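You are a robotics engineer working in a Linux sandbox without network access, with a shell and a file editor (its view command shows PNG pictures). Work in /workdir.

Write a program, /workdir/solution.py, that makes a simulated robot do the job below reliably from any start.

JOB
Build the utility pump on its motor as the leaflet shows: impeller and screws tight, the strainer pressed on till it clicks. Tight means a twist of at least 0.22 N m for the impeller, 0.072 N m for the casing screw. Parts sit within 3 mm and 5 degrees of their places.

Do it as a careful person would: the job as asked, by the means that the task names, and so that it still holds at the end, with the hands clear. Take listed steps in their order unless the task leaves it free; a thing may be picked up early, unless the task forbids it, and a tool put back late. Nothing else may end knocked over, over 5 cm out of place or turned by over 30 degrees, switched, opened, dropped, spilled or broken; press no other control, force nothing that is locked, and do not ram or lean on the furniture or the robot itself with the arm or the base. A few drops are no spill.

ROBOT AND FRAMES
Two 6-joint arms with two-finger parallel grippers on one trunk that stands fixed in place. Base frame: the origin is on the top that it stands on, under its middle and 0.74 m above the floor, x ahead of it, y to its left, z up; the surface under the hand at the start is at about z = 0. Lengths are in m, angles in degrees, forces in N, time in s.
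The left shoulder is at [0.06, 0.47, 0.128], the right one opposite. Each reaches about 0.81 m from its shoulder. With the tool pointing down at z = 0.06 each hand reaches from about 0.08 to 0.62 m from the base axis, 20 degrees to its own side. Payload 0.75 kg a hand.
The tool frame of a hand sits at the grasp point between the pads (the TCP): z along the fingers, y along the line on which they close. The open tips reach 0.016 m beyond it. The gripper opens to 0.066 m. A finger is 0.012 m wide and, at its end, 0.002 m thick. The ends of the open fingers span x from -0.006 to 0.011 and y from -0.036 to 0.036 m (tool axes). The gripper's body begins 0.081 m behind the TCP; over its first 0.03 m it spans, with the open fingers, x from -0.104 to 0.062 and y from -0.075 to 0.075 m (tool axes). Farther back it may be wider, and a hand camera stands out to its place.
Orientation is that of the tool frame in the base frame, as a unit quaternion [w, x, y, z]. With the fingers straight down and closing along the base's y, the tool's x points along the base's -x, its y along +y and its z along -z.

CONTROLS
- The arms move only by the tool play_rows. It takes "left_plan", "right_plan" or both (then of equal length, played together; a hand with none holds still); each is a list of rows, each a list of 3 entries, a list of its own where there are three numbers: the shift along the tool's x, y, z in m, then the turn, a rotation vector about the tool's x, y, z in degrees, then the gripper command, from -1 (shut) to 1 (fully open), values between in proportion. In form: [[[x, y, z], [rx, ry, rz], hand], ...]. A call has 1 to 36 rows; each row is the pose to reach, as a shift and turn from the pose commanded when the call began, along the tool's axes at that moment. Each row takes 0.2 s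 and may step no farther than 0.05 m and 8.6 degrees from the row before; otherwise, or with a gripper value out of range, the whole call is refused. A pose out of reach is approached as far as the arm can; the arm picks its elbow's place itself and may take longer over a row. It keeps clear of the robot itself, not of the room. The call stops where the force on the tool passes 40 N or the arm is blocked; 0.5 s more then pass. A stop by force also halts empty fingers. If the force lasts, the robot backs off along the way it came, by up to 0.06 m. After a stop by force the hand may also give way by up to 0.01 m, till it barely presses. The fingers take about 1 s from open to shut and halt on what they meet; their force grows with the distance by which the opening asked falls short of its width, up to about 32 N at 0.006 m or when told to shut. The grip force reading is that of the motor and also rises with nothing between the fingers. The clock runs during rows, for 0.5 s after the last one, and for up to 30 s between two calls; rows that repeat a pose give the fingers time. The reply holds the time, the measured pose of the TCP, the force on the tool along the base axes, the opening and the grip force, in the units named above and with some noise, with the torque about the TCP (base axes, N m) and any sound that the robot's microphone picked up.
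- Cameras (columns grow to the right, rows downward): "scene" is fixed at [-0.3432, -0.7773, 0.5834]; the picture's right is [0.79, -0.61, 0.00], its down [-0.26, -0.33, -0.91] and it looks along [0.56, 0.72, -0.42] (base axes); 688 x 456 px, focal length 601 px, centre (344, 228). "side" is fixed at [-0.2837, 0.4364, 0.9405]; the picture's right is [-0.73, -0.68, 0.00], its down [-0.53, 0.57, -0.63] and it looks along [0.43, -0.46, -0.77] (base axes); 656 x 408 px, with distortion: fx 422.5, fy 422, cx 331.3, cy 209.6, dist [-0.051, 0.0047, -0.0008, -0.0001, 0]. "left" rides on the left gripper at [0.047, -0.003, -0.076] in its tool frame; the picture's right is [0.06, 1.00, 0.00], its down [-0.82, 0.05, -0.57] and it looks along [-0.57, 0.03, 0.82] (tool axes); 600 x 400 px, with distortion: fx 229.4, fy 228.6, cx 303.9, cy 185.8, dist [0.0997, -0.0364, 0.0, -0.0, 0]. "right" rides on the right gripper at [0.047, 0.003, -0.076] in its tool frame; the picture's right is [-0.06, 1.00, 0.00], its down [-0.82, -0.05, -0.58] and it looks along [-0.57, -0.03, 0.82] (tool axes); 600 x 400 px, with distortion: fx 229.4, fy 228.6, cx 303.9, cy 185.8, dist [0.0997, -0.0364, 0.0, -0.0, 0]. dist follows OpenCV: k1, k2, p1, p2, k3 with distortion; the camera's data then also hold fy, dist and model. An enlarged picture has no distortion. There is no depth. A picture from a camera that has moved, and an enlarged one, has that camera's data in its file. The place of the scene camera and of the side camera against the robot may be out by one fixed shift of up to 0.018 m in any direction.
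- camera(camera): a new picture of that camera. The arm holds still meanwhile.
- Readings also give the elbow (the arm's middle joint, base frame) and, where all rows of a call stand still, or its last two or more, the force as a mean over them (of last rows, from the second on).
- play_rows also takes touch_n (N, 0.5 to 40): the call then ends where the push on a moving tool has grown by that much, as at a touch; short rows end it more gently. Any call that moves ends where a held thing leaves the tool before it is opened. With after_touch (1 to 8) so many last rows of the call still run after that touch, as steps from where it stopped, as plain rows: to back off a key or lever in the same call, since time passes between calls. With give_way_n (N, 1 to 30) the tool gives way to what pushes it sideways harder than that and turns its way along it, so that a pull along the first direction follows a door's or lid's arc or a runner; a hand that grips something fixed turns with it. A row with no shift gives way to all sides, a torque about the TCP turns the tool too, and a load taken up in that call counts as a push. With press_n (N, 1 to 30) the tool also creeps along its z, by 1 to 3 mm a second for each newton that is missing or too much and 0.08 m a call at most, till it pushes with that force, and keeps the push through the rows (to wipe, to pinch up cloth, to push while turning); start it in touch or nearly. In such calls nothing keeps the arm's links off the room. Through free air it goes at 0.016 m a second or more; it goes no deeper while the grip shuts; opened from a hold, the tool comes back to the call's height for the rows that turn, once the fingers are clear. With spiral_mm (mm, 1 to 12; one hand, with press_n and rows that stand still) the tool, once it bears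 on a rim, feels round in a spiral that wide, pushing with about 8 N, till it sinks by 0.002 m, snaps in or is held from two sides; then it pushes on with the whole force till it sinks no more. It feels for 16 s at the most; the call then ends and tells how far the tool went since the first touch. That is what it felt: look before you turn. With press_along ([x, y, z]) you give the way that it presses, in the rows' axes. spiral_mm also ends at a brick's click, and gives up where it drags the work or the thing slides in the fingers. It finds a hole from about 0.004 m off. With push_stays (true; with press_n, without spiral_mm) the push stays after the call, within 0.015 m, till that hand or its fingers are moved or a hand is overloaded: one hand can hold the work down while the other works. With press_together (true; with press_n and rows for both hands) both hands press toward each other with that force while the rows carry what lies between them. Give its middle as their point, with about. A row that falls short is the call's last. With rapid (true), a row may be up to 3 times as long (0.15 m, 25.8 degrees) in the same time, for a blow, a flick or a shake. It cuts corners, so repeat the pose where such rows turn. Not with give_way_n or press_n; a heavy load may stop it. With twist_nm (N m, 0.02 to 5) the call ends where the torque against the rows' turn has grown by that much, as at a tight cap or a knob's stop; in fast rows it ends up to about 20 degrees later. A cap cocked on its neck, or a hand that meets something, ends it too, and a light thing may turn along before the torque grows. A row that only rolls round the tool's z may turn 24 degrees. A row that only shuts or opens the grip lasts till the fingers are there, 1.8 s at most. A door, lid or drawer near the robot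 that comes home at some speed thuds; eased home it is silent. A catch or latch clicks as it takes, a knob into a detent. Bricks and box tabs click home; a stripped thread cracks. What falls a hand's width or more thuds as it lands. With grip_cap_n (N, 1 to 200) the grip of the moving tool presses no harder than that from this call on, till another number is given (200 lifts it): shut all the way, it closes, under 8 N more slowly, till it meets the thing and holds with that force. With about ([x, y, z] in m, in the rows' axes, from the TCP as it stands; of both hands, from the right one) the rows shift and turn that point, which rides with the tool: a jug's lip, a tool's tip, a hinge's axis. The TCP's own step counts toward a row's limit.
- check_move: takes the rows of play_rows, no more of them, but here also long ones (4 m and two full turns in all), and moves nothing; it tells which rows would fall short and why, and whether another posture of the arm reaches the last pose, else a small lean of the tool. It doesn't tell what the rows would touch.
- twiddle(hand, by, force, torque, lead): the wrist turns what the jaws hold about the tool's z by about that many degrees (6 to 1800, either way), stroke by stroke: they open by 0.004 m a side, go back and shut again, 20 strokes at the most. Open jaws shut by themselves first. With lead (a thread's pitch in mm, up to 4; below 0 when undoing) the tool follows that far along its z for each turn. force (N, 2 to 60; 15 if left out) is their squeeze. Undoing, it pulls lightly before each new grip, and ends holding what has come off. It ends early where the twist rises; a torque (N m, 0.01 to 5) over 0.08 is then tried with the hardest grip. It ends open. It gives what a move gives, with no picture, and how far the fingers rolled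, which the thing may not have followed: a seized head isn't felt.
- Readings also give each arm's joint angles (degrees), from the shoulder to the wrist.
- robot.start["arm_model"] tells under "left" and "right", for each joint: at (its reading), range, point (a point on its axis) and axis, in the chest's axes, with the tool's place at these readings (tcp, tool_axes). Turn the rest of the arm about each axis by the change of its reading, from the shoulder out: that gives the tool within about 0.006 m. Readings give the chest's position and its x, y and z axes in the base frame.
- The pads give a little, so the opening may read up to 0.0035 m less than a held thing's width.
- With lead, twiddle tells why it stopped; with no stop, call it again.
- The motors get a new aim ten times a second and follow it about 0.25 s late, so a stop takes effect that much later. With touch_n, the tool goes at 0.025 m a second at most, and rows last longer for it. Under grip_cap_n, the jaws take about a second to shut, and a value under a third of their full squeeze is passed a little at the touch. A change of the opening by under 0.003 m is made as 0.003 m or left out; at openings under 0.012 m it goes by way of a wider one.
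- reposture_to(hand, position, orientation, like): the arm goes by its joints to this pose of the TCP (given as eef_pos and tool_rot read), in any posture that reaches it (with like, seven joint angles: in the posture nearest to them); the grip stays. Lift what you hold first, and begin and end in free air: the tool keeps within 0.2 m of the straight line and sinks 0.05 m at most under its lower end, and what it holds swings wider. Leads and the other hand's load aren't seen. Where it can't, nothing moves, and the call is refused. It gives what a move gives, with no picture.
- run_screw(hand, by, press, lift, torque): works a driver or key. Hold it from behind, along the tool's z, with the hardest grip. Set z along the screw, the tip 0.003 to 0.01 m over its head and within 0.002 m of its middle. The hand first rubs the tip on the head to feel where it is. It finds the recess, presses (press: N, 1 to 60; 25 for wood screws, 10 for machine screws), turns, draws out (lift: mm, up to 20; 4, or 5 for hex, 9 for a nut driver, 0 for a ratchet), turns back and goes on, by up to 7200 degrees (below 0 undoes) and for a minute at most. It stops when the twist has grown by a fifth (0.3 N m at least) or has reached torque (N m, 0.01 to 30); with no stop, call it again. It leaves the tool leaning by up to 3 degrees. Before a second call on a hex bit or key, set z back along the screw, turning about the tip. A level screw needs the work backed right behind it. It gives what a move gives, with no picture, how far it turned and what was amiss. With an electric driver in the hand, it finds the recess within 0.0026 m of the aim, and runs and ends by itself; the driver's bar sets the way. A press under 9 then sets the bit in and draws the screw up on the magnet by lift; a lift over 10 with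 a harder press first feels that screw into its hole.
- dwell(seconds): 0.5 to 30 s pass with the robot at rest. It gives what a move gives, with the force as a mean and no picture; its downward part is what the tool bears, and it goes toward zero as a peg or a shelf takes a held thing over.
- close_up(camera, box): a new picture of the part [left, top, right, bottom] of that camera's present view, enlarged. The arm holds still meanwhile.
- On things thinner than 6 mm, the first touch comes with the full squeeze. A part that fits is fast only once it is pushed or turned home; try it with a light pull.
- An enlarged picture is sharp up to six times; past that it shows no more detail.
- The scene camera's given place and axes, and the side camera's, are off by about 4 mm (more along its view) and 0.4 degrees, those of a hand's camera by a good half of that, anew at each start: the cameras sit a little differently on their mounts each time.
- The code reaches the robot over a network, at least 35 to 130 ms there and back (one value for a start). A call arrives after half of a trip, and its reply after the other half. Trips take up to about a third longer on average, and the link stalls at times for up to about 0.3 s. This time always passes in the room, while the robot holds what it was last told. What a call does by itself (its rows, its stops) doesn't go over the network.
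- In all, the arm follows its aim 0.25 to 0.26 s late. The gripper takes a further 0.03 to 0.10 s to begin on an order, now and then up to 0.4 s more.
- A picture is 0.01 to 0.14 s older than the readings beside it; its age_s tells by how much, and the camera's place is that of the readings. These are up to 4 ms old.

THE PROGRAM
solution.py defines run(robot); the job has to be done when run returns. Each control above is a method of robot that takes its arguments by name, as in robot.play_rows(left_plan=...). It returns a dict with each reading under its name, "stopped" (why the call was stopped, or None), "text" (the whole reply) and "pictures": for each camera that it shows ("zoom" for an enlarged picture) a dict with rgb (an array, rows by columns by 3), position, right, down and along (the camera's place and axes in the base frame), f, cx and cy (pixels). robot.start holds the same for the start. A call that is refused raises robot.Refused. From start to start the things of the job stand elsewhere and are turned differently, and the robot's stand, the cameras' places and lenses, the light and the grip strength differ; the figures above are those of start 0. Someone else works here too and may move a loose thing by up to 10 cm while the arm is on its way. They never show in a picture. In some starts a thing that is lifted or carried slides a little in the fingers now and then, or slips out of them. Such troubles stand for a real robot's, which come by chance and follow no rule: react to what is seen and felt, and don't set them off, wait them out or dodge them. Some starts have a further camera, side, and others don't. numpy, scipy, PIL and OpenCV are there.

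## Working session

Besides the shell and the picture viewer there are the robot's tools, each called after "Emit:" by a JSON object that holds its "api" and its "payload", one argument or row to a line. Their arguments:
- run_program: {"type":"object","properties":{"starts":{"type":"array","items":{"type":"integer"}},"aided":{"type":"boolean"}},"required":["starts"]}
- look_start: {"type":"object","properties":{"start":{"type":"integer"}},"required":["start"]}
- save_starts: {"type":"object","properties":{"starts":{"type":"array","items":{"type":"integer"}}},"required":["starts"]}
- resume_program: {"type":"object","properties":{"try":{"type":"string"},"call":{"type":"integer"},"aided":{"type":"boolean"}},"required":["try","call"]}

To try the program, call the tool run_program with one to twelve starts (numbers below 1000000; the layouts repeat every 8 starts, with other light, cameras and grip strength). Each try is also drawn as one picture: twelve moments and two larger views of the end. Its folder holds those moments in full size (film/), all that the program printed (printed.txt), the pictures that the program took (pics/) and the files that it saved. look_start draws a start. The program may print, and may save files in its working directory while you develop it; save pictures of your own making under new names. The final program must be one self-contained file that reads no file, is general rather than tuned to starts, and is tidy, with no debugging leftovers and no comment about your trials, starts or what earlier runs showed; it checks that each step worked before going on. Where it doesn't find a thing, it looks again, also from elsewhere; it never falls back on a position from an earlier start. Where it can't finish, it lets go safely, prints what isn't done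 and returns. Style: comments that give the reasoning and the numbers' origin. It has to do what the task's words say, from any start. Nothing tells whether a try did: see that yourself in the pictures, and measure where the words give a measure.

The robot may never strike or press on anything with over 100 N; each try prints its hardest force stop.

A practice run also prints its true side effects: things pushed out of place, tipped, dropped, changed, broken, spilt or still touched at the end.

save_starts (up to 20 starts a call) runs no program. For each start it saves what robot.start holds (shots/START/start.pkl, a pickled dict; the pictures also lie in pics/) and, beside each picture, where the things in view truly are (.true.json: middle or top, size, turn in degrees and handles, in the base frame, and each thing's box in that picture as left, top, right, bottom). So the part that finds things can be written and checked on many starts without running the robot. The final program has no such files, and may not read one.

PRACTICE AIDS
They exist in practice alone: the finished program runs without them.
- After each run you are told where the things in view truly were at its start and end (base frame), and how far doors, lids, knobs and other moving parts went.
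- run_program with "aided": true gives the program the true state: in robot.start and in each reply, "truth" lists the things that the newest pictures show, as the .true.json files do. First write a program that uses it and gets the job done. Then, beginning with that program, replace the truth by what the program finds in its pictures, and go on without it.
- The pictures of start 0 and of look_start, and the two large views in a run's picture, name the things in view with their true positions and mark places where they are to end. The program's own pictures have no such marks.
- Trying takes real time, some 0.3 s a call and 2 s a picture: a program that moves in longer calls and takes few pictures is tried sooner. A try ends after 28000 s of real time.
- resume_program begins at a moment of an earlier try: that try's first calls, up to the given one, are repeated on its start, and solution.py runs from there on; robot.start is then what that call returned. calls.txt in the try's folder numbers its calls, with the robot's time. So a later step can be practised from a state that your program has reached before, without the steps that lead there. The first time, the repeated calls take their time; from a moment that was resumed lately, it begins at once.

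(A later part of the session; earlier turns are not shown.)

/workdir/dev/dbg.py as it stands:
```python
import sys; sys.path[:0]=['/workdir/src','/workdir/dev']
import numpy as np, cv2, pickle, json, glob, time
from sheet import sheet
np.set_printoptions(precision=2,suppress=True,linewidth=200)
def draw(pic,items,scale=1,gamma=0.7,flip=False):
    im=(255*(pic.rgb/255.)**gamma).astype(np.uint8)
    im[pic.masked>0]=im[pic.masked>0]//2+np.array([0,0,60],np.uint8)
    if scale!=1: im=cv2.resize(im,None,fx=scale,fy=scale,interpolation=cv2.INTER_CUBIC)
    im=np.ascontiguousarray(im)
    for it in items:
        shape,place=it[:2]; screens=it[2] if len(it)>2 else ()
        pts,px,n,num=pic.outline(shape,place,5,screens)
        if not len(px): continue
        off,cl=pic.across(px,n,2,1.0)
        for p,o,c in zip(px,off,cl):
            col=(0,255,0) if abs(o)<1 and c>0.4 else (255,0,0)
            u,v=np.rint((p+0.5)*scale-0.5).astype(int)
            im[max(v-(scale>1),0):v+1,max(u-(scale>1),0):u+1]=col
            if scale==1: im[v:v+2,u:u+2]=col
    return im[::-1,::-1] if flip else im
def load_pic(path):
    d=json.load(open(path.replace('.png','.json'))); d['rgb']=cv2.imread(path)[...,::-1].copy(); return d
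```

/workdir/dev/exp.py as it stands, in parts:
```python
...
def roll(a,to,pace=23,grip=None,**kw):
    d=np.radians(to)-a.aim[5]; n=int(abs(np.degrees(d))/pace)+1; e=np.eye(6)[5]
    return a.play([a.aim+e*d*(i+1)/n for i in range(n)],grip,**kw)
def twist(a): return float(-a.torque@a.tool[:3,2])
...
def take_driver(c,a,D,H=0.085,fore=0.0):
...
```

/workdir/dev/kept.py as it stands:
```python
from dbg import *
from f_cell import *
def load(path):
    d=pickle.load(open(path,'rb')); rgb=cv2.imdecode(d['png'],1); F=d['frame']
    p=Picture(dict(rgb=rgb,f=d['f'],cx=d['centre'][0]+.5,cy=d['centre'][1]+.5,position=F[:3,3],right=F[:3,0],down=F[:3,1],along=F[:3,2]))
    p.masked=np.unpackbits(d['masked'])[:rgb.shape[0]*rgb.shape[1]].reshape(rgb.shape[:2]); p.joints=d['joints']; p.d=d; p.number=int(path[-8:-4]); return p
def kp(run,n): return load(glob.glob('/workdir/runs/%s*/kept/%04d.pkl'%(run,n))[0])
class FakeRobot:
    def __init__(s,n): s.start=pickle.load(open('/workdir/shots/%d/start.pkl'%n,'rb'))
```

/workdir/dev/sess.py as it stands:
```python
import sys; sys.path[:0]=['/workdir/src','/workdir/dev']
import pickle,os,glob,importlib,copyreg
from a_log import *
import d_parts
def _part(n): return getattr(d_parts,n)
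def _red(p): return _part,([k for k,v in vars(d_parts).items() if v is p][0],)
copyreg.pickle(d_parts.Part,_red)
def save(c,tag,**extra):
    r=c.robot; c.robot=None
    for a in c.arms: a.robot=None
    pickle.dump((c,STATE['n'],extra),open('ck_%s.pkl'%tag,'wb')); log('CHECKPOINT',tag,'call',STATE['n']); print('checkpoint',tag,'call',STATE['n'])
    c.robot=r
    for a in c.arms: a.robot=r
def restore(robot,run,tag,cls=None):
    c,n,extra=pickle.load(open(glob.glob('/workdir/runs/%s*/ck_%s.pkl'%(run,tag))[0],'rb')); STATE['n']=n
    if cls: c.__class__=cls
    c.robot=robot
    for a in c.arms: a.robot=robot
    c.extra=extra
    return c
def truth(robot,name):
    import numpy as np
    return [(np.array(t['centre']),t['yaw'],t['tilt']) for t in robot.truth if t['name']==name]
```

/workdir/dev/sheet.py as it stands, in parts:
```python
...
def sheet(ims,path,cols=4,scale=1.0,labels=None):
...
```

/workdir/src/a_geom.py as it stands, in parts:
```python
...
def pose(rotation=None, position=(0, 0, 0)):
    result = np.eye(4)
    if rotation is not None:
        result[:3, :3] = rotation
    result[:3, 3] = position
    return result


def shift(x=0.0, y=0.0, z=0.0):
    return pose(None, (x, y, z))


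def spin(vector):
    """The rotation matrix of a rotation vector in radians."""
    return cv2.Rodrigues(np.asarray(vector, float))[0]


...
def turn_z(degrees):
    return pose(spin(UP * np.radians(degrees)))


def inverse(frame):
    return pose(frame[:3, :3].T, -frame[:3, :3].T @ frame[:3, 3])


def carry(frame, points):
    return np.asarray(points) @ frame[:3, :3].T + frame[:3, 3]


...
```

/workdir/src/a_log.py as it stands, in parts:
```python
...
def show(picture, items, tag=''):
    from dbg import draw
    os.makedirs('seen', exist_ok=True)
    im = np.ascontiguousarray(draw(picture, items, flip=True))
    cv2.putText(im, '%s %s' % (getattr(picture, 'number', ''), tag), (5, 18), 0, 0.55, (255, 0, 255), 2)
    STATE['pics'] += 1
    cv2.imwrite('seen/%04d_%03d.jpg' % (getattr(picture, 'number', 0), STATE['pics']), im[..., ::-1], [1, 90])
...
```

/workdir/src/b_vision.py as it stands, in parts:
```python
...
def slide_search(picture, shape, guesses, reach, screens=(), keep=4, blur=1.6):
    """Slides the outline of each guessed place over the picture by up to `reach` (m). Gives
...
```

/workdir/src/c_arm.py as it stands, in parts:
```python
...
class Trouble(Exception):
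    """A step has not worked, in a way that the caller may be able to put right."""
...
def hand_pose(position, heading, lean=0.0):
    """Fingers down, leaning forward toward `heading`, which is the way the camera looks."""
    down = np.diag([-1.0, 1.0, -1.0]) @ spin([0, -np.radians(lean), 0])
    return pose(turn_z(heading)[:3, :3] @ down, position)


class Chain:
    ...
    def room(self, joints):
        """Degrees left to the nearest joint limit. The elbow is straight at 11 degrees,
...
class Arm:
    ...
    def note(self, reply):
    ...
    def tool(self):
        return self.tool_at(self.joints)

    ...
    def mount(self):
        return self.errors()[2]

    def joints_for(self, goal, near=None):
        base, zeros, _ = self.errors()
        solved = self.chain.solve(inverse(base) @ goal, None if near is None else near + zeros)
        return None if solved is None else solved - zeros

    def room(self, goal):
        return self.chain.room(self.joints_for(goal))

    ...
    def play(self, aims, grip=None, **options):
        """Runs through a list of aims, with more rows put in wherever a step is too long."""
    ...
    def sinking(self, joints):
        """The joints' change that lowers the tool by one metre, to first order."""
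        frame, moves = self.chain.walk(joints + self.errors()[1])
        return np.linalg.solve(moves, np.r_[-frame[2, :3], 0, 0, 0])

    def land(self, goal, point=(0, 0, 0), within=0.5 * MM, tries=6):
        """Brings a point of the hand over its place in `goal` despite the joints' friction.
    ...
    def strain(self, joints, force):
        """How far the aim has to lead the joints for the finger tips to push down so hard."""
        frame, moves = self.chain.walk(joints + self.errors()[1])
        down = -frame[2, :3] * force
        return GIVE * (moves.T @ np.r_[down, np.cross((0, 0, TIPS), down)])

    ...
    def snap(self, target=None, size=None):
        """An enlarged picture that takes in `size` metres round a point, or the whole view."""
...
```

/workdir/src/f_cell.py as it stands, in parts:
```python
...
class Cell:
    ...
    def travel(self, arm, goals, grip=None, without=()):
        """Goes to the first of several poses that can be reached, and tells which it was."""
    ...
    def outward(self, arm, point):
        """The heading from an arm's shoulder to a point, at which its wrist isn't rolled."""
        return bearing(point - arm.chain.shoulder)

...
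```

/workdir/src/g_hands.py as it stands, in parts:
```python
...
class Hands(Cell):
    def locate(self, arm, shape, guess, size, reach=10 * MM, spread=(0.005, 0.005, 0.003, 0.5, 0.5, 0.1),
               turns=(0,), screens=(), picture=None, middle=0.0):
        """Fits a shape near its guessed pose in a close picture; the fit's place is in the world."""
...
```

```bash
cd /workdir; grep -v -e calibration runs/044_start15/log.txt | tail -n +14 | cut -c1-200
```

```text
[453 569s] lifted [  2.37  -0.89 -50.37] [ 0.3 -0.1 -6.1]
[454 569s] lifted held 0.71 [-2.31 -1.02 81.84] [1.17 0.6 ] 179.7 open 0.0331
[454 569s] tilt check [ 0.03  0.17 -0.98] 80.59132127614924 [  80.3    10.32   74.56   -1.09   84.08 -135.33]
[459 579s]   land [ -1.81   3.36 -14.86] 1.67 [ 0.31  0.23 -0.13  1.03 -0.39  0.5 ]
[460 580s]   land [-0.08  0.08 -0.07] 0.25 [ 0.08 -1.83  0.2   0.93 -0.32  0.44]
[461 580s]  held 0.68 [-2.4  -1.08 81.8 ] [1.21 0.64] 179.7 open 0.0331
[461 580s] === lean 0 12
[463 584s]   land [-0.44 -0.33 -0.62] 0.12 [ 0.08 -1.83  0.2   0.93 -0.32  0.44]
[464 586s]   land [ 0.06 -0.12  0.11] 0.35 [ 0.08 -1.83  0.2   0.93 -0.32  0.44]
[464 586s] over [ 0.06 -0.12 13.41] axis [2.58 0.64] tilt [0.2  0.22] [1.3 8.5 0.6] twist 0.12 roll -140.1 0.0331 
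[466 587s] pressed [-0.85 -1.09  5.61] axis [ 1.67 -0.32] tilt [0.13 0.07] [2.1 5.7 5.5] twist 0.14 roll -140.1 0.0331 [(124, -84.0, 0)]
[468 591s] rolled [ 0.5  -1.99  4.38] axis [-0.05  0.59] tilt [0.45 0.25] [1.7 2.6 0.4] twist 0.18 roll 135.1 0.0331 [(123, 37.0, 0)]
[469 592s] risen [-0.98 -6.51 22.2 ] axis [-1.53 -3.93] tilt [ 0.1  -0.47] [ -1.6 -13.7  -8.4] twist 0.12 roll 135.0 0.0329 
[471 595s]  held 0.69 [-1.05 -0.21 81.7 ] [0.19 0.06] 179.7 open 0.0329
[471 595s] === lean 0 12
[472 597s]   land [ 0.05 -0.12  0.04] 0.23 [ 0.08 -1.83  0.2   0.93 -0.32  0.44]
[472 597s] over [ 0.05 -0.12 12.74] axis [0.98 0.41] tilt [-0.01  0.14] [ 2.5 12.5  1.2] twist 0.13 roll -140.0 0.0329 
[474 599s] pressed [-0.75 -1.09  4.41] axis [ 0.18 -0.55] tilt [0.13 0.07] [ 2.4 11.  11.2] twist 0.14 roll -139.8 0.0329 [(123, 37.0, 0)]
[476 603s] rolled [ 0.25 -0.97  3.71] axis [-0.21  0.  ] tilt [0.34 0.05] [2.  7.2 4.3] twist 0.15 roll 134.7 0.0328 [(123, 127.0, 0)]
[477 604s] risen [-1.72 -6.4  22.81] axis [-2.17 -5.42] tilt [-0.01 -0.67] [ -1.8 -14.2  -7.8] twist 0.05 roll 135.2 0.0328 
[479 607s]  held 0.67 [-0.07 -0.32 78.06] [-0.69  0.14] -180.0 open 0.0326
[479 607s] === lean 8 12
[481 610s]   land [-0.38 -0.67  0.85] 0.33 [ 0.08 -1.83  0.2   0.93 -0.32  0.44]
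[482 612s]   land [-0.14 -1.14  1.44] 0.41 [ 0.08 -1.83  0.2   0.93 -0.32  0.44]
[483 614s]   land [-0.12 -0.1   1.76] 0.41 [-0.09 -1.39 -0.16  1.21 -0.19  0.02]
[484 616s]   land [-0.14  0.36 -1.47] 0.24 [ 0.03 -1.4   0.19  1.   -0.53  0.5 ]
[484 616s] over [-0.14  0.36 10.63] axis [0.12 0.17] tilt [1.51 7.89] [ 3.6 13.7  3.4] twist 0.11 roll -139.8 0.0326 
[486 617s] pressed [-1.05 -0.55  3.61] axis [-0.79 -0.73] tilt [1.35 7.7 ] [1.9 8.2 6.5] twist 0.02 roll -139.6 0.0326 [(123, 130.0, 0)]
[488 621s] rolled [-0.88  0.2   3.  ] axis [-0.67  0.45] tilt [1.51 8.06] [1.5 5.8 5.1] twist 0.16 roll 135.1 0.0324 [(122, -144.0, 0)]
[489 622s] risen [-1.86 -4.04 19.42] axis [-1.65 -3.8 ] tilt [1.26 7.29] [ 0.  -5.  -5.7] twist 0.08 roll 135.4 0.0324 
[491 625s]  held 0.69 [ 1.03  0.62 77.93] [-1.56 -0.6 ] -179.9 open 0.0324
[491 625s] === lean 8 12
[492 628s]   land [-0.    0.46 -1.87] 0.52 [ 0.03 -1.4   0.19  1.   -0.53  0.5 ]
[493 629s]   land [-0.04 -0.72  0.8 ] 0.26 [-0.   -1.27 -0.37  1.02  0.1  -0.01]
[493 629s] over [-0.04 -0.72 12.3 ] axis [-1.22 -0.94] tilt [1.27 7.82] [ 3.5 12.   4. ] twist 0.15 roll -140.1 0.0324 
[495 631s] pressed [-1.36 -3.42  5.96] axis [-2.54 -3.64] tilt [1.24 7.57] [ 2.7  6.6 12.9] twist 0.13 roll -140.1 0.0326 [(122, -146.0, 0)]
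[497 635s] rolled [-4.67 -5.72 -0.39] axis [-4.54 -6.91] tilt [0.94 6.29] [-0.6 -5.2 -2. ] twist 0.14 roll 134.7 0.0324 [(122, -147.0, 0)]
[498 636s] risen [-4.04 -3.01 20.21] axis [-3.93 -4.2 ] tilt [1.12 7.1 ] [-1.6 -3.9 -5.9] twist 0.02 roll 135.1 0.0324 
[500 639s]  held 0.69 [ 1.05  0.6  77.91] [-1.57 -0.58] -179.8 open 0.0324
[500 639s] === lean 16 12
[502 642s]   land [-0.78 -1.23  9.86] 1.04 [-0.   -1.27 -0.37  1.02  0.1  -0.01]
[503 644s]   land [ 0.62 -0.06 -0.53] 0.28 [-0.18 -0.21 -0.08  1.21 -0.31  0.2 ]
[504 646s]   land [0.23 0.09 0.6 ] 0.24 [-0.18 -0.21 -0.08  1.21 -0.31  0.2 ]
[504 646s] over [ 0.23  0.09 11.5 ] axis [-0.96 -0.14] tilt [ 2.38 15.66] [1.8 0.1 4.4] twist 0.17 roll -140.0 0.0324 
[506 648s] pressed [-1.39 -0.75  3.85] axis [-2.58 -0.97] tilt [ 2.34 15.25] [ 2.3  5.7 15.2] twist 0.10 roll -139.4 0.0326 [(122, -147.0, 0)]
[508 651s] rolled [-2.64  0.35 -0.01] axis [-2.49 -0.81] tilt [ 2.32 15.01] [0.5 4.5 9.8] twist 0.12 roll 135.2 0.032 [(122, -46.0, 0)]
[509 652s] risen [-3.01 -2.64 13.58] axis [-2.86 -3.81] tilt [ 2.12 14.36] [-0.3 -3.3 -6.8] twist 0.01 roll 135.2 0.032 
[511 656s]  held 0.28 [ 1.75 -2.46 75.25] [-2.83  0.57] -177.4 open 0.032
[511 656s] === lean 16 12
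[512 658s]   land [ 1.05 -0.28 -0.08] 0.24 [-0.18 -0.21 -0.08  1.21 -0.31  0.2 ]
[513 660s]   land [ 0.21 -0.31  0.58] 0.17 [-0.07 -0.2  -0.11  1.16 -0.29  0.18]
[513 660s] over [ 0.21 -0.31 10.88] axis [ 0.54 -3.21] tilt [ 2.54 15.49] [1.6 1.2 3.4] twist 0.18 roll -140.3 0.032 
[515 661s] pressed [ -1.47  -8.11 -10.6 ] axis [ -1.18 -11.04] tilt [ 2.05 13.13] [1.7 0.7 3.2] twist 0.10 roll -139.8 0.032 [(122, -46.0, 0)]
[517 665s] rolled [ -9.39 -12.08 -16.74] axis [ -6.38 -12.03] tilt [ 1.58 11.97] [-0.9 -9.1 -3.9] twist 0.16 roll 134.8 0.032 [(122, -46.0, 0)]
[518 666s] risen [-9.26 -2.42 13.07] axis [-6.25 -2.37] tilt [ 2.24 14.26] [ 0.   0.6 -6. ] twist 0.08 roll 135.2 0.032 
[520 669s]  held 0.41 [-8.07  2.39 72.46] [ 3.82 -2.39] -179.7 open 0.032
[520 669s] === lean 22 12
[522 672s]   land [-0.25 -0.3   0.29] 0.19 [-0.07 -0.2  -0.11  1.16 -0.29  0.18]
[523 674s]   land [-0.01 -0.09  0.36] 0.11 [-0.07 -0.2  -0.11  1.16 -0.29  0.18]
[523 674s] over [-0.01 -0.09 10.06] axis [4.4  6.47] tilt [ 3.45 21.1 ] [1.2 0.6 2.1] twist 0.15 roll -140.6 0.032 
[525 676s] pressed [-0.57 -6.6  -6.27] axis [3.86 0.05] tilt [ 3.33 19.28] [ 0.9 -0.5  8.1] twist 0.12 roll -140.4 0.032 [(122, -46.0, 0)]
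[527 679s] rolled [ -0.31 -17.16 -17.77] axis [ -7.05 -12.26] tilt [ 2.71 17.43] [-0.1  2.6  5. ] twist 0.12 roll 135.5 0.032 [(122, -46.0, 0)]
[528 681s] risen [ 1.95 -8.75 13.88] axis [-4.79 -3.92] tilt [ 3.29 20.47] [ 0.7  0.7 -5.9] twist 0.08 roll 135.5 0.032 
[530 684s]  held 0.62 [ 5.32  3.29 74.14] [-5.5  -2.84] 179.8 open 0.032
```

```bash
cd /workdir; cat > dev/t27.py <<'EOF'
import sys; sys.path[:0]=['/workdir/src','/workdir/dev']
from kept import *
ims=[]
for run,ns in (('033',(440,446,455,467)),('044',(454,511,520,530))):
  for n in ns:
    p=kp(run,n); p.masked[:]=0; ims.append(np.ascontiguousarray(draw(p,[])[::-1,::-1]))
sheet(ims,'/workdir/v/a.png',3,0.9)
EOF
python3 dev/t27.py; ls runs/044_start15/film | head -20
```

```text
00_545s.png
01_545s.png
02_574s.png
03_574s.png
04_607s.png
05_607s.png
06_639s.png
07_639s.png
08_674s.png
09_674s.png
10_684s.png
11_684s.png
```

View /workdir/v/a.png

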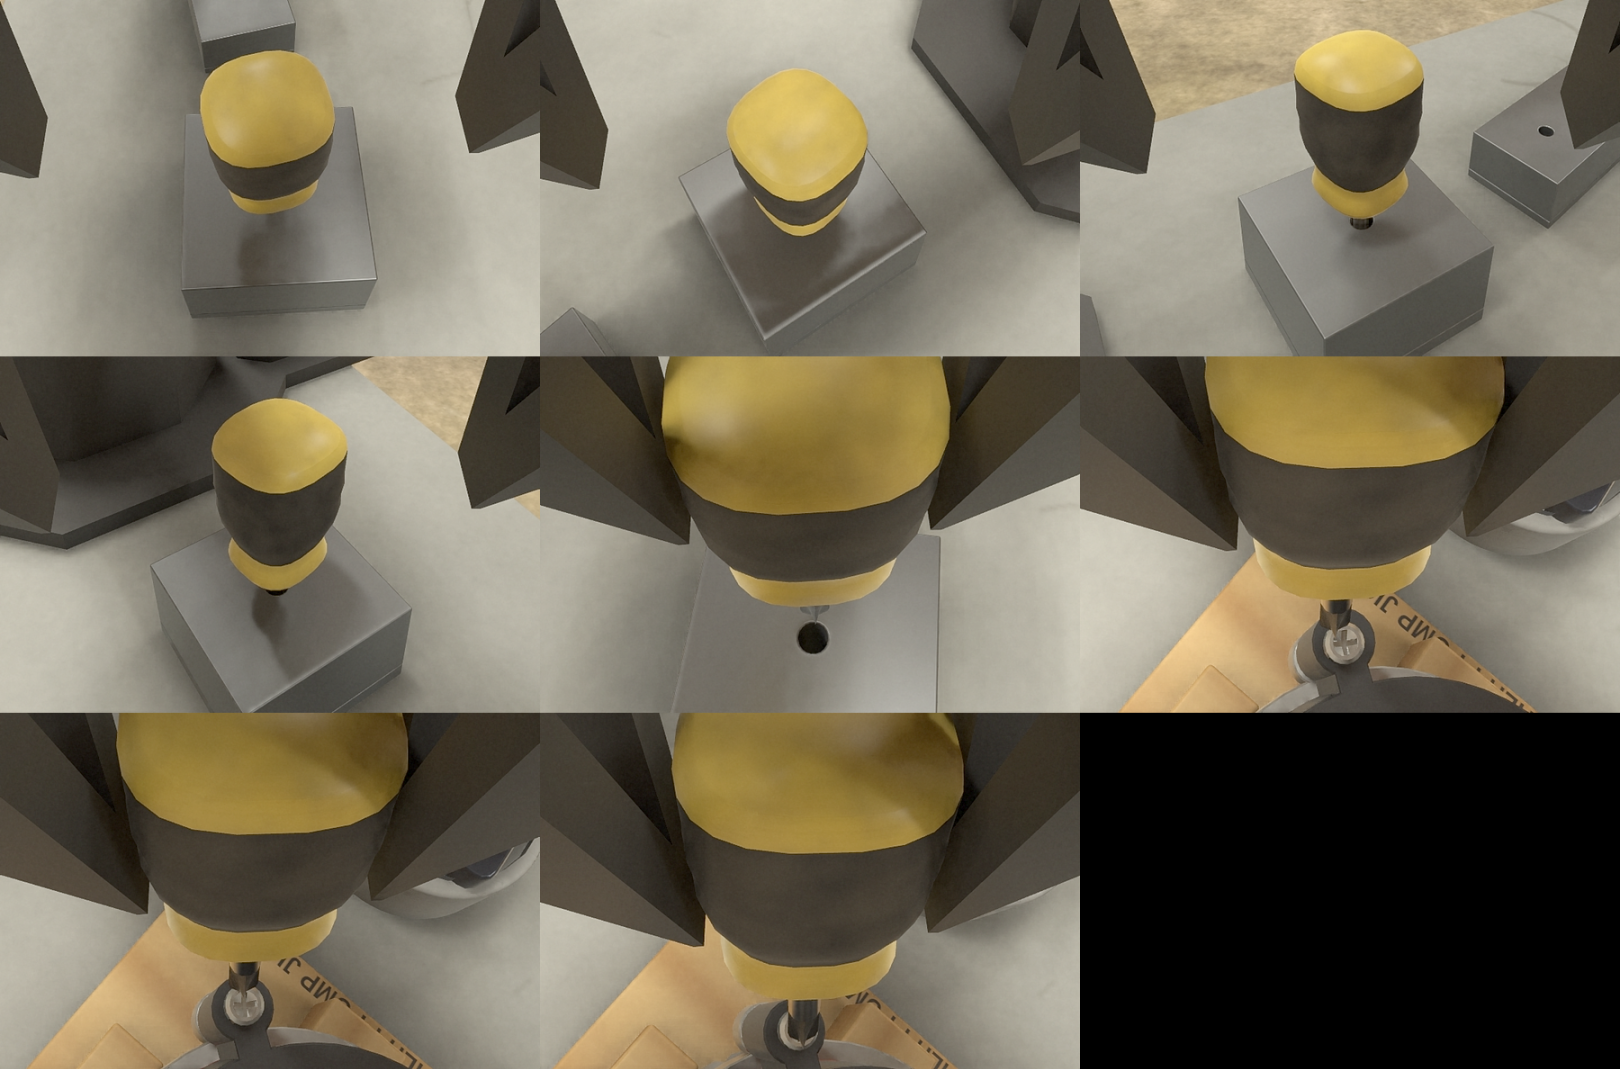

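```bash
cd /workdir
cat > solution.py <<'EOF'
import sys; sys.path[:0]=['/workdir/src','/workdir/dev']
from exp import *
e5=np.eye(6)[5]
def see_drv(c,a,held,p):
    p.masked[:]=0; sp=(0.003,0.002,0.004,3,2,4)
    s=fit(p,DRIVER.shape,inverse(a.mount)@held,sp,(10,7,5,3,2,1.5,1.5))
    if s.score<0.58:
        H=held[2,3]
        gs=[inverse(a.mount)@shift(z=z)@pose(spin([0,np.radians(t),0]))@pose(np.diag([1.,-1,-1]),(0,0,H))@turn_z(180*(held[0,0]<0)) for t in np.arange(-7.5,7.6,1.5) for z in (-0.008,-0.005,-0.002,0.001)]
        for _,pl,ray in slide_search(p,DRIVER.shape,gs,0.004,(),6,2.0):
            f=fit(p,DRIVER.shape,pose(pl[:3,:3],ray*pl[2,3]),sp,(10,7,5,3,2,1.5,1.5))
            if f.score*f.count>s.score*s.count: s=f
    show(p,[(DRIVER.shape,s.place)],' %.2f'%s.score); hh=a.mount@s.place
    log('held %.2f'%s.score,hh[:3,3]*1000,np.degrees(hh[:2,2]),'open',a.opening); return hh
def run(robot):
    robot=Spy(robot); c=restore(robot,'029','inall'); L,R=c.arms; a=R
    for x in c.arms: x.note(robot.start)
    S=dict(held=take_driver(c,a,shift(0.046,-0.286,0.005),0.083,0.0))
    heads=[carry(c.motor,np.r_[ear,45.5]*MM) for ear in EARS]
    def tru(k): return [(round(p[2]*1000),y,t) for p,y,t in truth(robot,'casing screw') if np.hypot(*(p-heads[k])[:2])<0.02]
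    def work(k,strokes,force,pace,limit=None):
        out=c.outward(a,heads[k])
        def above(z,lean,tip=None):
            T=hand_pose((0,0,0),out,lean)@turn_z(-140); T[:3,3]=heads[k]+UP*(0.0041+z)-T[:3,:3]@(S['held'][:3,3] if tip is None else tip); return T
        lean=[l for l in range(0,20) if a.room(above(0.028,l))>1][0]; log('=== ear',k,'lean',lean)
        def where(tag):
            tip=carry(a.tool,S['held'][:3,3])-heads[k]-UP*0.0041; log(tag,tip*1000,a.force,'twist %.2f'%twist(a),'roll %.1f %.1f'%(np.degrees(a.joints[5]),np.degrees(a.aim[5])),a.opening); return tip
        c.travel(a,[above(0.028,lean)])
        a.land(above(0.022,lean),S['held'][:3,3],0.002)
        for stroke in range(strokes):
            p=a.snap(carry(a.tool@S['held'],(0,0,0.04)),0.065); S['held']=held=see_drv(c,a,S['held'],p)
            s=c.locate(a,SCREW.shape,shift(*heads[k]),0,0.004,(0.0015,0.0015,0.0004,.3,.3,.1),screens=[(DRIVER.shape,a.tool@held),(EAR_TOP,shift(*heads[k][:2],0.1393))],picture=p); log(tru(k))
            if s.score>0.4: heads[k]=s.place[:3,3]
            a.land(above(0.003,lean),held[:3,3],0.0007); hover=a.aim.copy(); z=where('over')[2]
            down=a.sinking(a.joints); seat=hover+down*(z+0.0045)
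            a.play([hover+(seat-hover)*(i+1)/3 for i in range(3)]+[seat+a.strain(a.joints,force)*min(1,(i+1)/2) for i in range(3)]); tip=where('pressed')
            axis=np.array([0,0,held[2,3]])
            centre=a.joints_for(above(0,lean,axis))-a.joints_for(above(0,lean))
            stopped=False
            if np.hypot(*tip[:2])<0.0025 and -0.008<tip[2]<-0.0025:
                goal=a.aim+centre; n=int(275/pace)+1
                for first in range(0,n,33):
                    stopped=not a.play([goal+e5*np.radians(275*first/n)]+[goal+e5*np.radians(275*min(1,(i+1)/n)) for i in range(first,min(n+1,first+33))],**({'twist_nm':limit} if limit else {})); where('rolled')
                    if stopped: break
                heads[k]=heads[k]-UP*0.0008*(np.degrees(a.joints[5]-hover[5]))/360
                if stopped:
                    goal[5]=a.joints[5]
                    for step in range(1,6 if k else 26):
                        a.play([goal+e5*np.radians(step*(1.5 if step<6 else 3))-(step>5)*e5*np.radians(7.5)]*2); a.snap(heads[k],0.03); where('more'); log(tru(k))
                        if 'crack' in a.reply['text']: break
            else: log('MISSED')
            up=hover+centre-down*0.011-0.6*FRICTION*np.clip(down*0.01/np.radians(0.25),-1,1); up[5]=a.joints[5]
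            a.play([a.aim+(up-a.aim)*(i+1)/3 for i in range(3)]); where('risen')
            roll(a,np.degrees(hover[5])); a.play([a.aim])
            if a.opening<0.029: raise Trouble('lost')
            if stopped: break
    work(2,7,7,22); work(1,7,7,22); work(0,7,7,22); save(c,'down',S=S,heads=heads)
    work(2,4,12,8,0.08); work(1,4,12,8,0.08); save(c,'two',S=S,heads=heads); work(0,4,12,8,0.08)
    save(c,'tight',S=S,heads=heads)
EOF
```

```text
(no output)
```

Emit:
{"api": "resume_program", "payload": {
  "try": "029_start15",
  "call": 437,
  "aided": true
}}

```text
start 15: the program crashed; ended at 959 s after 254 calls; force stops 0; side effects: up driver is still touched; picture: runs/045_start15/film.png
truly, at the start (base frame, m): seal seat middle [0.036, 0.229, 0.005], turned -107.0 degrees; shaft seal middle [-0.038, 0.166, 0.006], turned -94.0 degrees; casing gasket middle [0.231, 0.377, 0.016], turned -128.0 degrees; volute casing middle [0.281, -0.207, 0.025], turned -89.0 degrees; impeller middle [0.257, 0.225, 0.006], turned -76.0 degrees; casing screw middle [0.017, -0.115, 0.029], turned -76.0 degrees; casing screw middle [0.037, -0.193, 0.029], turned -76.0 degrees; inlet strainer middle [0.228, -0.396, 0.012], turned -61.0 degrees; leaflet middle [0.476, 0.14, 0.133], turned -79.0 degrees; gasket rest middle [0.231, 0.377, 0.007], turned -128.0 degrees; stubby screwdriver middle [0.05, -0.284, 0.054], turned 83.0 degrees; driver holder middle [0.052, -0.287, 0.018], turned -87.0 degrees
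truly, at the end (base frame, m): casing gasket middle [0.176, 0.03, 0.102], turned -165.0 degrees; volute casing middle [0.184, 0.018, 0.129], turned -91.0 degrees; impeller middle [0.176, 0.03, 0.127], turned 148.0 degrees; casing screw middle [0.142, 0.079, 0.122], turned -47.0 degrees; casing screw middle [0.236, 0.03, 0.121], turned -142.0 degrees; casing screw middle [0.142, -0.019, 0.121], turned -140.0 degrees; inlet strainer middle [0.228, -0.396, 0.012], turned -61.0 degrees; stubby screwdriver middle [0.133, 0.068, 0.213], turned 65.0 degrees; gasket rest middle [0.231, 0.377, 0.007], turned -128.0 degrees; screw holder middle [0.027, -0.154, 0.012], turned -76.0 degrees; leaflet middle [0.476, 0.14, 0.133], turned -79.0 degrees; driver holder middle [0.051, -0.288, 0.018], turned -87.0 degrees
checkpoint down call 625
checkpoint two call 691
Traceback (most recent call last):
  File "solution.py", line 58, in run
    work(2,4,12,8,0.08); work(1,4,12,8,0.08); save(c,'two',S=S,heads=heads); work(0,4,12,8,0.08)
                                                                             ~~~~^^^^^^^^^^^^^^^
  File "solution.py", line 28, in work
    c.travel(a,[above(0.028,lean)])
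    ~~~~~~~~^^^^^^^^^^^^^^^^^^^^^^^
  File "/workdir/src/f_cell.py", line 102, in travel
    raise Trouble(f"the {arm.name} arm finds no clear way")
c_arm.Trouble: the right arm finds no clear way
```

```bash
cd /workdir; grep -v -e calibration -e '  land' -e locate runs/045_start15/log.txt | tail -n +8 | cut -c1-120 | sed 's/  */ /g' | awk '{printf "%s%s", $0, (/risen|===|more|MISS/ ? "\n" : " | ")}' | sed 's/\[[0-9]* [0-9]*s\] //2g' | cut -c1-420
```

```text
[453 567s] lifted held 0.71 [-1.99 -0.71 82.37] [0.84 0.42] 179.9 open 0.0333 | === ear 2 lean 0
[458 576s] held 0.69 [-2.02 -0.68 82.33] [0.84 0.4 ] open 0.0333 | [(124, -83.0, 0)] | over [ 0.33 -0.58 2.97] [ 3.4 16.8 4.6] twist 0.11 roll -139.5 -139.1 0.0333 | pressed [-0.61 -0.42 -4.37] [2. 7.5 3.4] twist 0.14 roll -139.5 -139.1 0.0333 | rolled [ 0.56 -1.45 -5.79] [2.7 6.2 1. ] twist 0.18 roll 135.8 136.2 0.0333 | risen [-0.45 -6.4 17.19] [ -1.3 -14.4 -7.9] twist -0.10 roll 135.9 135.8 0.0333
[465 589s] held 0.69 [-0.97 -0.45 82.4 ] [0.05 0.24] open 0.0333 | [(123, 35.0, 0)] | over [0.05 0.56 4.43] [ 3.2 15.3 4.4] twist 0.10 roll -139.3 -139.0 0.0333 | pressed [-0.87 -0.2 -5.21] [ 3.6 12.7 8.6] twist 0.12 roll -139.0 -139.0 0.0333 | rolled [ 0.66 -0.92 -5.71] [ 1.3 0.3 -1.9] twist 0.11 roll 135.7 136.1 0.0333 | risen [-1.51 -5.73 16.57] [ -1.3 -14.1 -7.7] twist -0.04 roll 135.8 135.7 0.0333
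[473 603s] held 0.69 [-0.58 -0.37 82.41] [-0.24 0.17] open 0.0333 | [(123, 125.0, 0)] | over [-0.05 0.16 2.87] [ 3.5 16.6 5. ] twist 0.11 roll -139.2 -139.0 0.0333 | pressed [-0.56 -0.19 -4.14] [1.9 4.7 2.8] twist 0.16 roll -139.2 -139.0 0.0333 | rolled [ 1.16 -0.99 -4.75] [2.6 4.9 1. ] twist 0.15 roll 135.7 136.1 0.0333 | risen [-0.56 -5.41 17.44] [ -0.8 -13.8 -8.1] twist 0.05 roll 135.8 135.7 0.0333
[480 615s] held 0.68 [-0.32 -0.33 82.42] [-0.44 0.15] open 0.0333 | [(122, -50.0, 0)] | over [-0.04 0.72 2.68] [ 3.5 16.7 5.6] twist 0.14 roll -139.4 -138.9 0.0333 | pressed [-0.85 -0.14 -4.94] [ 3.1 13.6 7.7] twist 0.13 roll -139.3 -138.9 0.0333 | rolled [ 0.4 -0.31 -5.15] [ 2.9 10.3 3.4] twist 0.15 roll 136.0 136.2 0.0333 | risen [-1.28 -4.74 16.71] [ -0.6 -13.6 -7.5] twist 0.09 roll 136.0 136.0 0.0333
[488 629s] held 0.68 [ 1.85 -0.36 81.85] [-2.25 0.16] open 0.0333 | [(122, 35.0, 0)] | over [-0.45 0.02 2.91] [ 3.8 16.2 5.2] twist 0.11 roll -138.9 -138.7 0.0333 | pressed [-0.66 -0.33 -4.71] [ 3. 13.2 8.7] twist 0.09 roll -138.7 -138.7 0.0333 | rolled [-1.53 2.02 -4.84] [ 2. 1.6 -1.6] twist 0.19 roll 135.7 136.2 0.0329 | risen [-3.13 -2.9 17.05] [ -1.3 -14.1 -7.6] twist 0.11 roll 135.8 135.7 0.0329
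[495 642s] held 0.69 [-1.97 -0.36 81.62] [0.58 0.17] open 0.0328 | [(121, 132.0, 0)] | over [-0.72 0.09 4.36] [ 3.8 14.7 3.5] twist 0.13 roll -139.2 -139.0 0.0328 | pressed [-0.61 -0.37 -4.7 ] [ 0.3 -5.7 -4.1] twist 0.10 roll -138.9 -139.1 0.0328 | rolled [ 1.01 -1. -5.39] [ 2.2 10.3 5.1] twist 0.16 roll 135.8 136.1 0.0328 | risen [-0.79 -6.25 17.31] [ -1.1 -14.6 -8. ] twist -0.03 roll 135.9 135.8 0.0328
[503 656s] held 0.70 [-1.46 -0.31 81.62] [0.18 0.12] open 0.0328 | [(120, -145.0, 0)] | over [0.04 0.01 2.39] [ 2.8 13.4 3.7] twist 0.12 roll -139.3 -138.9 0.0328 | pressed [-0.23 0.15 -1.25] [1.7 5.9 4.3] twist 0.07 roll -139.4 -138.9 0.0328 | MISSED
[506 661s] risen [-2.62 -4.56 16.51] [ -1.4 -13.3 -6.9] twist -0.02 roll -139.3 -139.4 0.0328
[508 663s] === ear 1 lean 12
[513 668s] held 0.69 [-0.49 -0.35 81.55] [-0.53 0.16] open 0.0328 | [(124, -87.0, 0)] | over [0.5 0.08 3.4 ] [ 2.9 19.2 5.9] twist 0.14 roll -139.3 -138.9 0.0328 | pressed [-0.33 0.16 -4.19] [ 2.2 12.3 4.2] twist 0.09 roll -139.1 -138.9 0.0328 | rolled [-2.25 -0.24 -2.87] [ 1.9 12.8 7.7] twist 0.14 roll 136.0 136.2 0.0328 | risen [-3.55 -4.44 18.69] [ -1.8 -18.1 -9.2] twist 0.00 roll 136.0 136.0 0.0328
[521 682s] held 0.69 [-3.68 0.21 81.3 ] [ 1.86 -0.27] open 0.0328 | [(124, 162.0, 0)] | over [-0.31 0.16 3.15] [ 4. 21.1 7.4] twist 0.14 roll -139.5 -139.1 0.0328 | pressed [-0.93 -0.22 -4.05] [0.9 5.6 0.5] twist 0.07 roll -139.5 -139.1 0.0328 | rolled [ 1.43 -2.62 -3.73] [1.5 6.2 1.6] twist 0.15 roll 135.7 136.2 0.0328 | risen [-0.3 -6.46 17.56] [ -2.3 -17.4 -9.6] twist -0.15 roll 135.9 135.7 0.0328
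[528 695s] held 0.67 [-1.47 0.16 81.31] [ 0.2 -0.22] open 0.0328 | [(123, 53.0, 0)] | over [ 0.21 -0.14 2.51] [ 4. 19.6 7.2] twist 0.14 roll -139.5 -138.9 0.0328 | pressed [-0.58 -0.26 -3.84] [1.5 7.1 2.5] twist 0.07 roll -138.8 -138.9 0.0328 | rolled [-0.59 -5.62 -4.96] [ 0.8 -2.7 -1.4] twist 0.14 roll 136.0 136.2 0.0328 | risen [-0.6 -5.32 18.33] [ -1. -18.6 -8.5] twist 0.06 roll 136.0 136.0 0.0328
[535 707s] held 0.69 [-3.68 0.15 81.12] [ 1.87 -0.22] open 0.0328 | [(123, -93.0, 0)] | over [0.02 0.03 2.46] [ 4.4 22.2 5.5] twist 0.09 roll -139.5 -139.1 0.0328 | pressed [-1.06 -0.49 -3.12] [ 1.6 1.9 -1. ] twist 0.06 roll -139.5 -139.1 0.0328 | rolled [ 1.54 -2.99 -2.92] [0.6 2.5 0.4] twist 0.15 roll 136.0 136.2 0.0328 | risen [ 0.74 -7.15 18.22] [ -1.6 -18.1 -9.5] twist 0.02 roll 136.1 136.0 0.0328
[542 720s] held 0.68 [-1.96 -0.09 81.14] [ 0.58 -0.04] open 0.0328 | [(123, 166.0, 0)] | over [0.42 0.11 3.41] [ 3.5 17.5 6.1] twist 0.14 roll -139.5 -138.9 0.0328 | pressed [-0.4 0.06 -3. ] [ 3. 18.6 8.9] twist 0.09 roll -139.4 -138.9 0.0328 | rolled [-0.38 -2.16 -1.93] [ 0.8 -0.1 -0.5] twist 0.17 roll 135.8 136.2 0.0328 | risen [-0.16 -5.46 17.88] [ -2.7 -18.5 -9.8] twist 0.06 roll 136.0 135.8 0.0328
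[549 732s] held 0.70 [-2.13 0.2 81.04] [ 0.71 -0.26] open 0.0328 | [(123, 66.0, 0)] | over [0.27 0.45 3.45] [ 3.1 16.5 2.8] twist 0.11 roll -139.4 -138.9 0.0328 | pressed [-0.4 0.4 -2.77] [3.5 9.7 4.4] twist 0.16 roll -139.1 -138.9 0.0328 | rolled [ 0.4 -0.39 -2.62] [ 1.8 15.7 7.4] twist 0.18 roll 136.0 136.2 0.0328 | risen [-1.26 -5.23 18.67] [ -2.8 -18.5 -8.9] twist 0.07 roll 136.0 136.0 0.0328
[556 744s] held 0.71 [-2.39 0.3 80.91] [ 0.9 -0.34] open 0.0328 | [(122, -25.0, 0)] | over [ 0.38 -0.09 2.52] [ 4.1 21.5 7.2] twist 0.16 roll -139.6 -139.0 0.0328 | pressed [-0.96 -0.52 -5.65] [ 3.3 19.5 8.8] twist 0.11 roll -139.5 -139.0 0.0328 | rolled [-2.35 -6.19 -5.29] [-0.4 -0.5 -1. ] twist 0.12 roll 135.8 136.2 0.0328 | risen [-1.91 -4.89 18.84] [ -2.9 -18.5 -9.2] twist -0.01 roll 135.9 135.8 0.0328
[562 757s] === ear 0 lean 7
[566 761s] held 0.69 [-2.43 0.09 80.88] [ 0.92 -0.18] open 0.0328 | [(124, -109.0, 0)] | over [ 0.21 -0.21 4.2 ] [ 8.3 21. 7. ] twist 0.14 roll -139.5 -139.0 0.0328 | pressed [-0.72 0.22 -4.73] [2.8 4.4 0.9] twist 0.06 roll -139.3 -139.0 0.0328 | rolled [ 0.8 -1.17 -5.89] [ 6.5 14.3 4.9] twist 0.18 roll 135.9 136.2 0.0328 | risen [-0.48 -5.01 20.26] [ -4.1 -18. -10.1] twist 0.04 roll 135.9 135.9 0.0328
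[573 773s] held 0.68 [-1.25 0.21 80.94] [ 0.02 -0.28] open 0.0328 | [(123, 26.0, 0)] | over [-0.14 0.74 6.24] [ 6.9 16.9 6.5] twist 0.14 roll -139.3 -138.9 0.0328 | pressed [-0.83 -0.11 -5.61] [-0.3 -2.4 -2.4] twist 0.07 roll -139.2 -138.9 0.0328 | rolled [-0.02 -0.06 -6.04] [ 5.6 11.2 4.6] twist 0.15 roll 135.6 136.2 0.0328 | risen [-2.26 -3.54 18.78] [ -6.3 -16.6 -8.9] twist -0.12 roll 135.9 135.6 0.0328
[585 795s] held 0.68 [-1.28 0.62 80.9 ] [ 0.04 -0.59] open 0.0328 | [(123, 116.0, 0)] | over [ 0.42 -0.17 2.15] [ 7.4 15.4 4.1] twist 0.12 roll -139.3 -138.9 0.0328 | pressed [-0.97 0.15 -4.75] [ 3.3 12.5 5.9] twist 0.08 roll -139.3 -138.9 0.0328 | rolled [ 1.04 -1.32 -6.36] [ 7.1 18.3 8.4] twist 0.15 roll 135.8 136.1 0.0328 | risen [-0.91 -5.01 14.67] [ -4.1 -13.4 -8.3] twist -0.14 roll 135.8 135.8 0.0328
[593 809s] held 0.64 [ 2.06 0. 77.18] [-2.68 -0.12] open 0.0324 | [(122, -155.0, 0)] | over [-0.21 -0.55 2.97] [ 4.7 12.8 2.7] twist 0.11 roll -139.0 -138.7 0.0324 | pressed [-0.87 0.1 -4.71] [ 5.5 14.5 6.2] twist 0.12 roll -139.0 -138.7 0.0324 | rolled [-6.06 -0.98 -4.65] [2.6 7.7 4.7] twist 0.15 roll 135.9 136.2 0.0324 | risen [-4.81 -1.3 18.52] [ -5.8 -17.5 -8.6] twist -0.03 roll 135.9 135.9 0.0324
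[601 824s] held 0.64 [ 2.17 -0.11 77.19] [-2.77 -0.04] open 0.0324 | [(122, -155.0, 0)] | over [ 0.28 -0.09 2.04] [ 7. 18.8 6.6] twist 0.11 roll -139.1 -138.7 0.0324 | pressed [-0.61 0.14 -4.13] [1.9 4.5 1.6] twist 0.11 roll -139.1 -138.7 0.0324 | rolled [-6.59 -2.06 -5.16] [-1.3 -4.1 -0.8] twist 0.14 roll 135.7 136.2 0.0324 | risen [-4.86 -1.42 17.87] [ -4.9 -16.2 -9.7] twist 0.01 roll 135.7 135.7 0.0324
[608 836s] held 0.63 [ 2.25 -0.11 77.19] [-2.84 -0.04] open 0.0324 | [(122, -155.0, 0)] | over [0.37 0.42 2.11] [ 5.9 14.8 4.9] twist 0.12 roll -139.4 -138.9 0.0324 | pressed [-0.74 0.45 -3.69] [ 5.1 14.6 11.3] twist 0.13 roll -139.2 -138.9 0.0324 | rolled [-1.17 3.3 -4.59] [-1.5 -3.6 -1.3] twist 0.17 roll 135.5 136.0 0.0324 | risen [-2.79 -1.01 13.17] [ -5.9 -17. -9. ] twist 0.03 roll 135.5 135.5 0.0324
[618 854s] held 0.63 [ 0.83 -0.34 73.8 ] [-1.88 0.16] open 0.032 | [(122, -65.0, 0)] | over [0.35 0.02 2.83] [ 8.2 19.7 5.5] twist 0.13 roll -139.3 -138.8 0.032 | pressed [-0.64 0.04 -4.09] [ 5.3 13.8 5.9] twist 0.06 roll -138.9 -138.8 0.032 | rolled [-1.44 1.57 -2.22] [ 4.4 10.1 3.1] twist 0.18 roll 135.7 136.2 0.032 | risen [-3.41 -2.43 18.86] [ -5.5 -16.7 -9.9] twist 0.01 roll 135.8 135.7 0.032
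[625 868s] CHECKPOINT down call 625 | === ear 2 lean 0
[629 872s] held 0.68 [-2.65 -0.63 73.68] [1.01 0.38] open 0.032 | [(121, -140.0, 0)] | over [-0.12 0.14 2.88] [ 4. 16.1 3.4] twist 0.10 roll -139.3 -139.2 0.032 | pressed [-0.26 -0.14 -1.49] [ 3. 10.1 12. ] twist 0.13 roll -139.1 -139.2 0.032 | MISSED
[632 877s] risen [-3.99 -5.65 13.36] [ -0.5 -10.2 -7.2] twist 0.03 roll -139.1 -139.1 0.032
[635 879s] held 0.67 [ 0.71 -1.06 73.72] [-1.8 0.72] open 0.032 | [(121, -140.0, 0)] | over [-0.4 0.23 2.48] [ 4. 15.5 3.7] twist 0.15 roll -139.2 -139.0 0.032 | pressed [-0.48 0.31 -1.75] [1.1 7.4 8.3] twist 0.04 roll -139.2 -139.0 0.032 | MISSED
[639 886s] risen [-2.24 -2.59 16.81] [ -1.3 -14.2 -7.2] twist 0.03 roll -139.1 -139.2 0.032
[642 887s] held 0.65 [ 3.6 -1.19 73.53] [-4.19 0.86] open 0.032 | [(121, -140.0, 0)] | over [0.27 0.22 3.03] [ 3.5 16.1 4.1] twist 0.15 roll -139.0 -138.9 0.032 | pressed [-0.22 -0.05 -1.67] [1.5 4.1 8.4] twist 0.16 roll -138.9 -138.9 0.032 | MISSED
[646 894s] risen [-2.22 -0.78 17.15] [ -1.9 -12. -6.2] twist 0.01 roll -138.8 -138.9 0.032
[649 896s] held 0.64 [ 5.99 -1.33 73.26] [-6.17 0.96] open 0.032 | [(121, -140.0, 0)] | over [-0.4 -0.26 2.69] [ 2.7 11.7 1.9] twist 0.13 roll -138.8 -138.7 0.032 | pressed [-0.24 0.46 -1.8 ] [2.2 6.2 8.5] twist 0.14 roll -138.7 -138.7 0.032 | MISSED
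[652 901s] risen [-0.73 0.86 17.1 ] [ -1.7 -13.1 -8.3] twist 0.13 roll -138.6 -138.7 0.032
[654 902s] === ear 1 lean 10
[659 908s] held 0.63 [ 7.05 -0.69 70.49] [-7.33 0.45] open 0.031 | [(122, -33.0, 0)] | over [0.69 0.38 2.59] [ 2.8 15.6 3.6] twist 0.12 roll -139.0 -138.6 0.031 | pressed [-1.9 -1.21 -2.43] [0.9 1.7 5.3] twist 0.12 roll -138.9 -138.6 0.031 | MISSED
[665 918s] risen [-1.04 1.99 15.38] [ -2.8 -17. -9.2] twist -0.13 roll -138.7 -138.9 0.031
[668 920s] held 0.61 [10.5 -0.85 69.79] [-10.3 0.59] open 0.031 | [(122, -33.0, 0)] | over [0.62 0.48 2.23] [ 2.9 20.4 5.6] twist 0.12 roll -138.7 -138.2 0.031 | pressed [-1.17 -1.72 -5.6 ] [ 2.6 13. 10.1] twist 0.15 roll -138.6 -138.2 0.031 | rolled [-11.32 -0.98 -10.51] [ -1.4 -14.4 -6. ] twist 0.13 roll 119.8 120.4 0.031 | rolled [ -9.36 2.53 -10.89] [1.9 8.9 4.3] twist 0.16 roll 135.9 136.1 0.031 | risen [-8.87 3
[677 940s] held 0.59 [10.72 -1.91 69.49] [-10.55 1.49] open 0.031 | [(122, -46.0, 0)] | over [0.12 0.13 3.05] [ 3.8 15.9 3.2] twist 0.14 roll -138.8 -138.2 0.031 | pressed [-2.36 -1.13 -5.72] [0.8 9.6 7.4] twist 0.12 roll -138.6 -138.2 0.031 | MISSED
[681 947s] risen [-1.18 5.03 19.43] [ -3. -19. -9.6] twist -0.05 roll -138.5 -138.6 0.031
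[684 949s] held 0.44 [13.54 -2.04 68.57] [-12.83 1.65] open 0.031 | [(122, -47.0, 0)] | over [-0.79 -0.13 3.2 ] [ 2.9 15.5 2.3] twist 0.15 roll -138.4 -138.2 0.031 | pressed [-3.63 -1.94 -6.17] [1.1 8.6 4.8] twist 0.08 roll -138.3 -138.2 0.031 | MISSED
[689 958s] risen [ 1.44 7.12 19.99] [ -2.3 -17.9 -9.9] twist -0.11 roll -138.4 -138.3 0.031
[691 959s] CHECKPOINT two call 691 | === ear 0 lean 2
```

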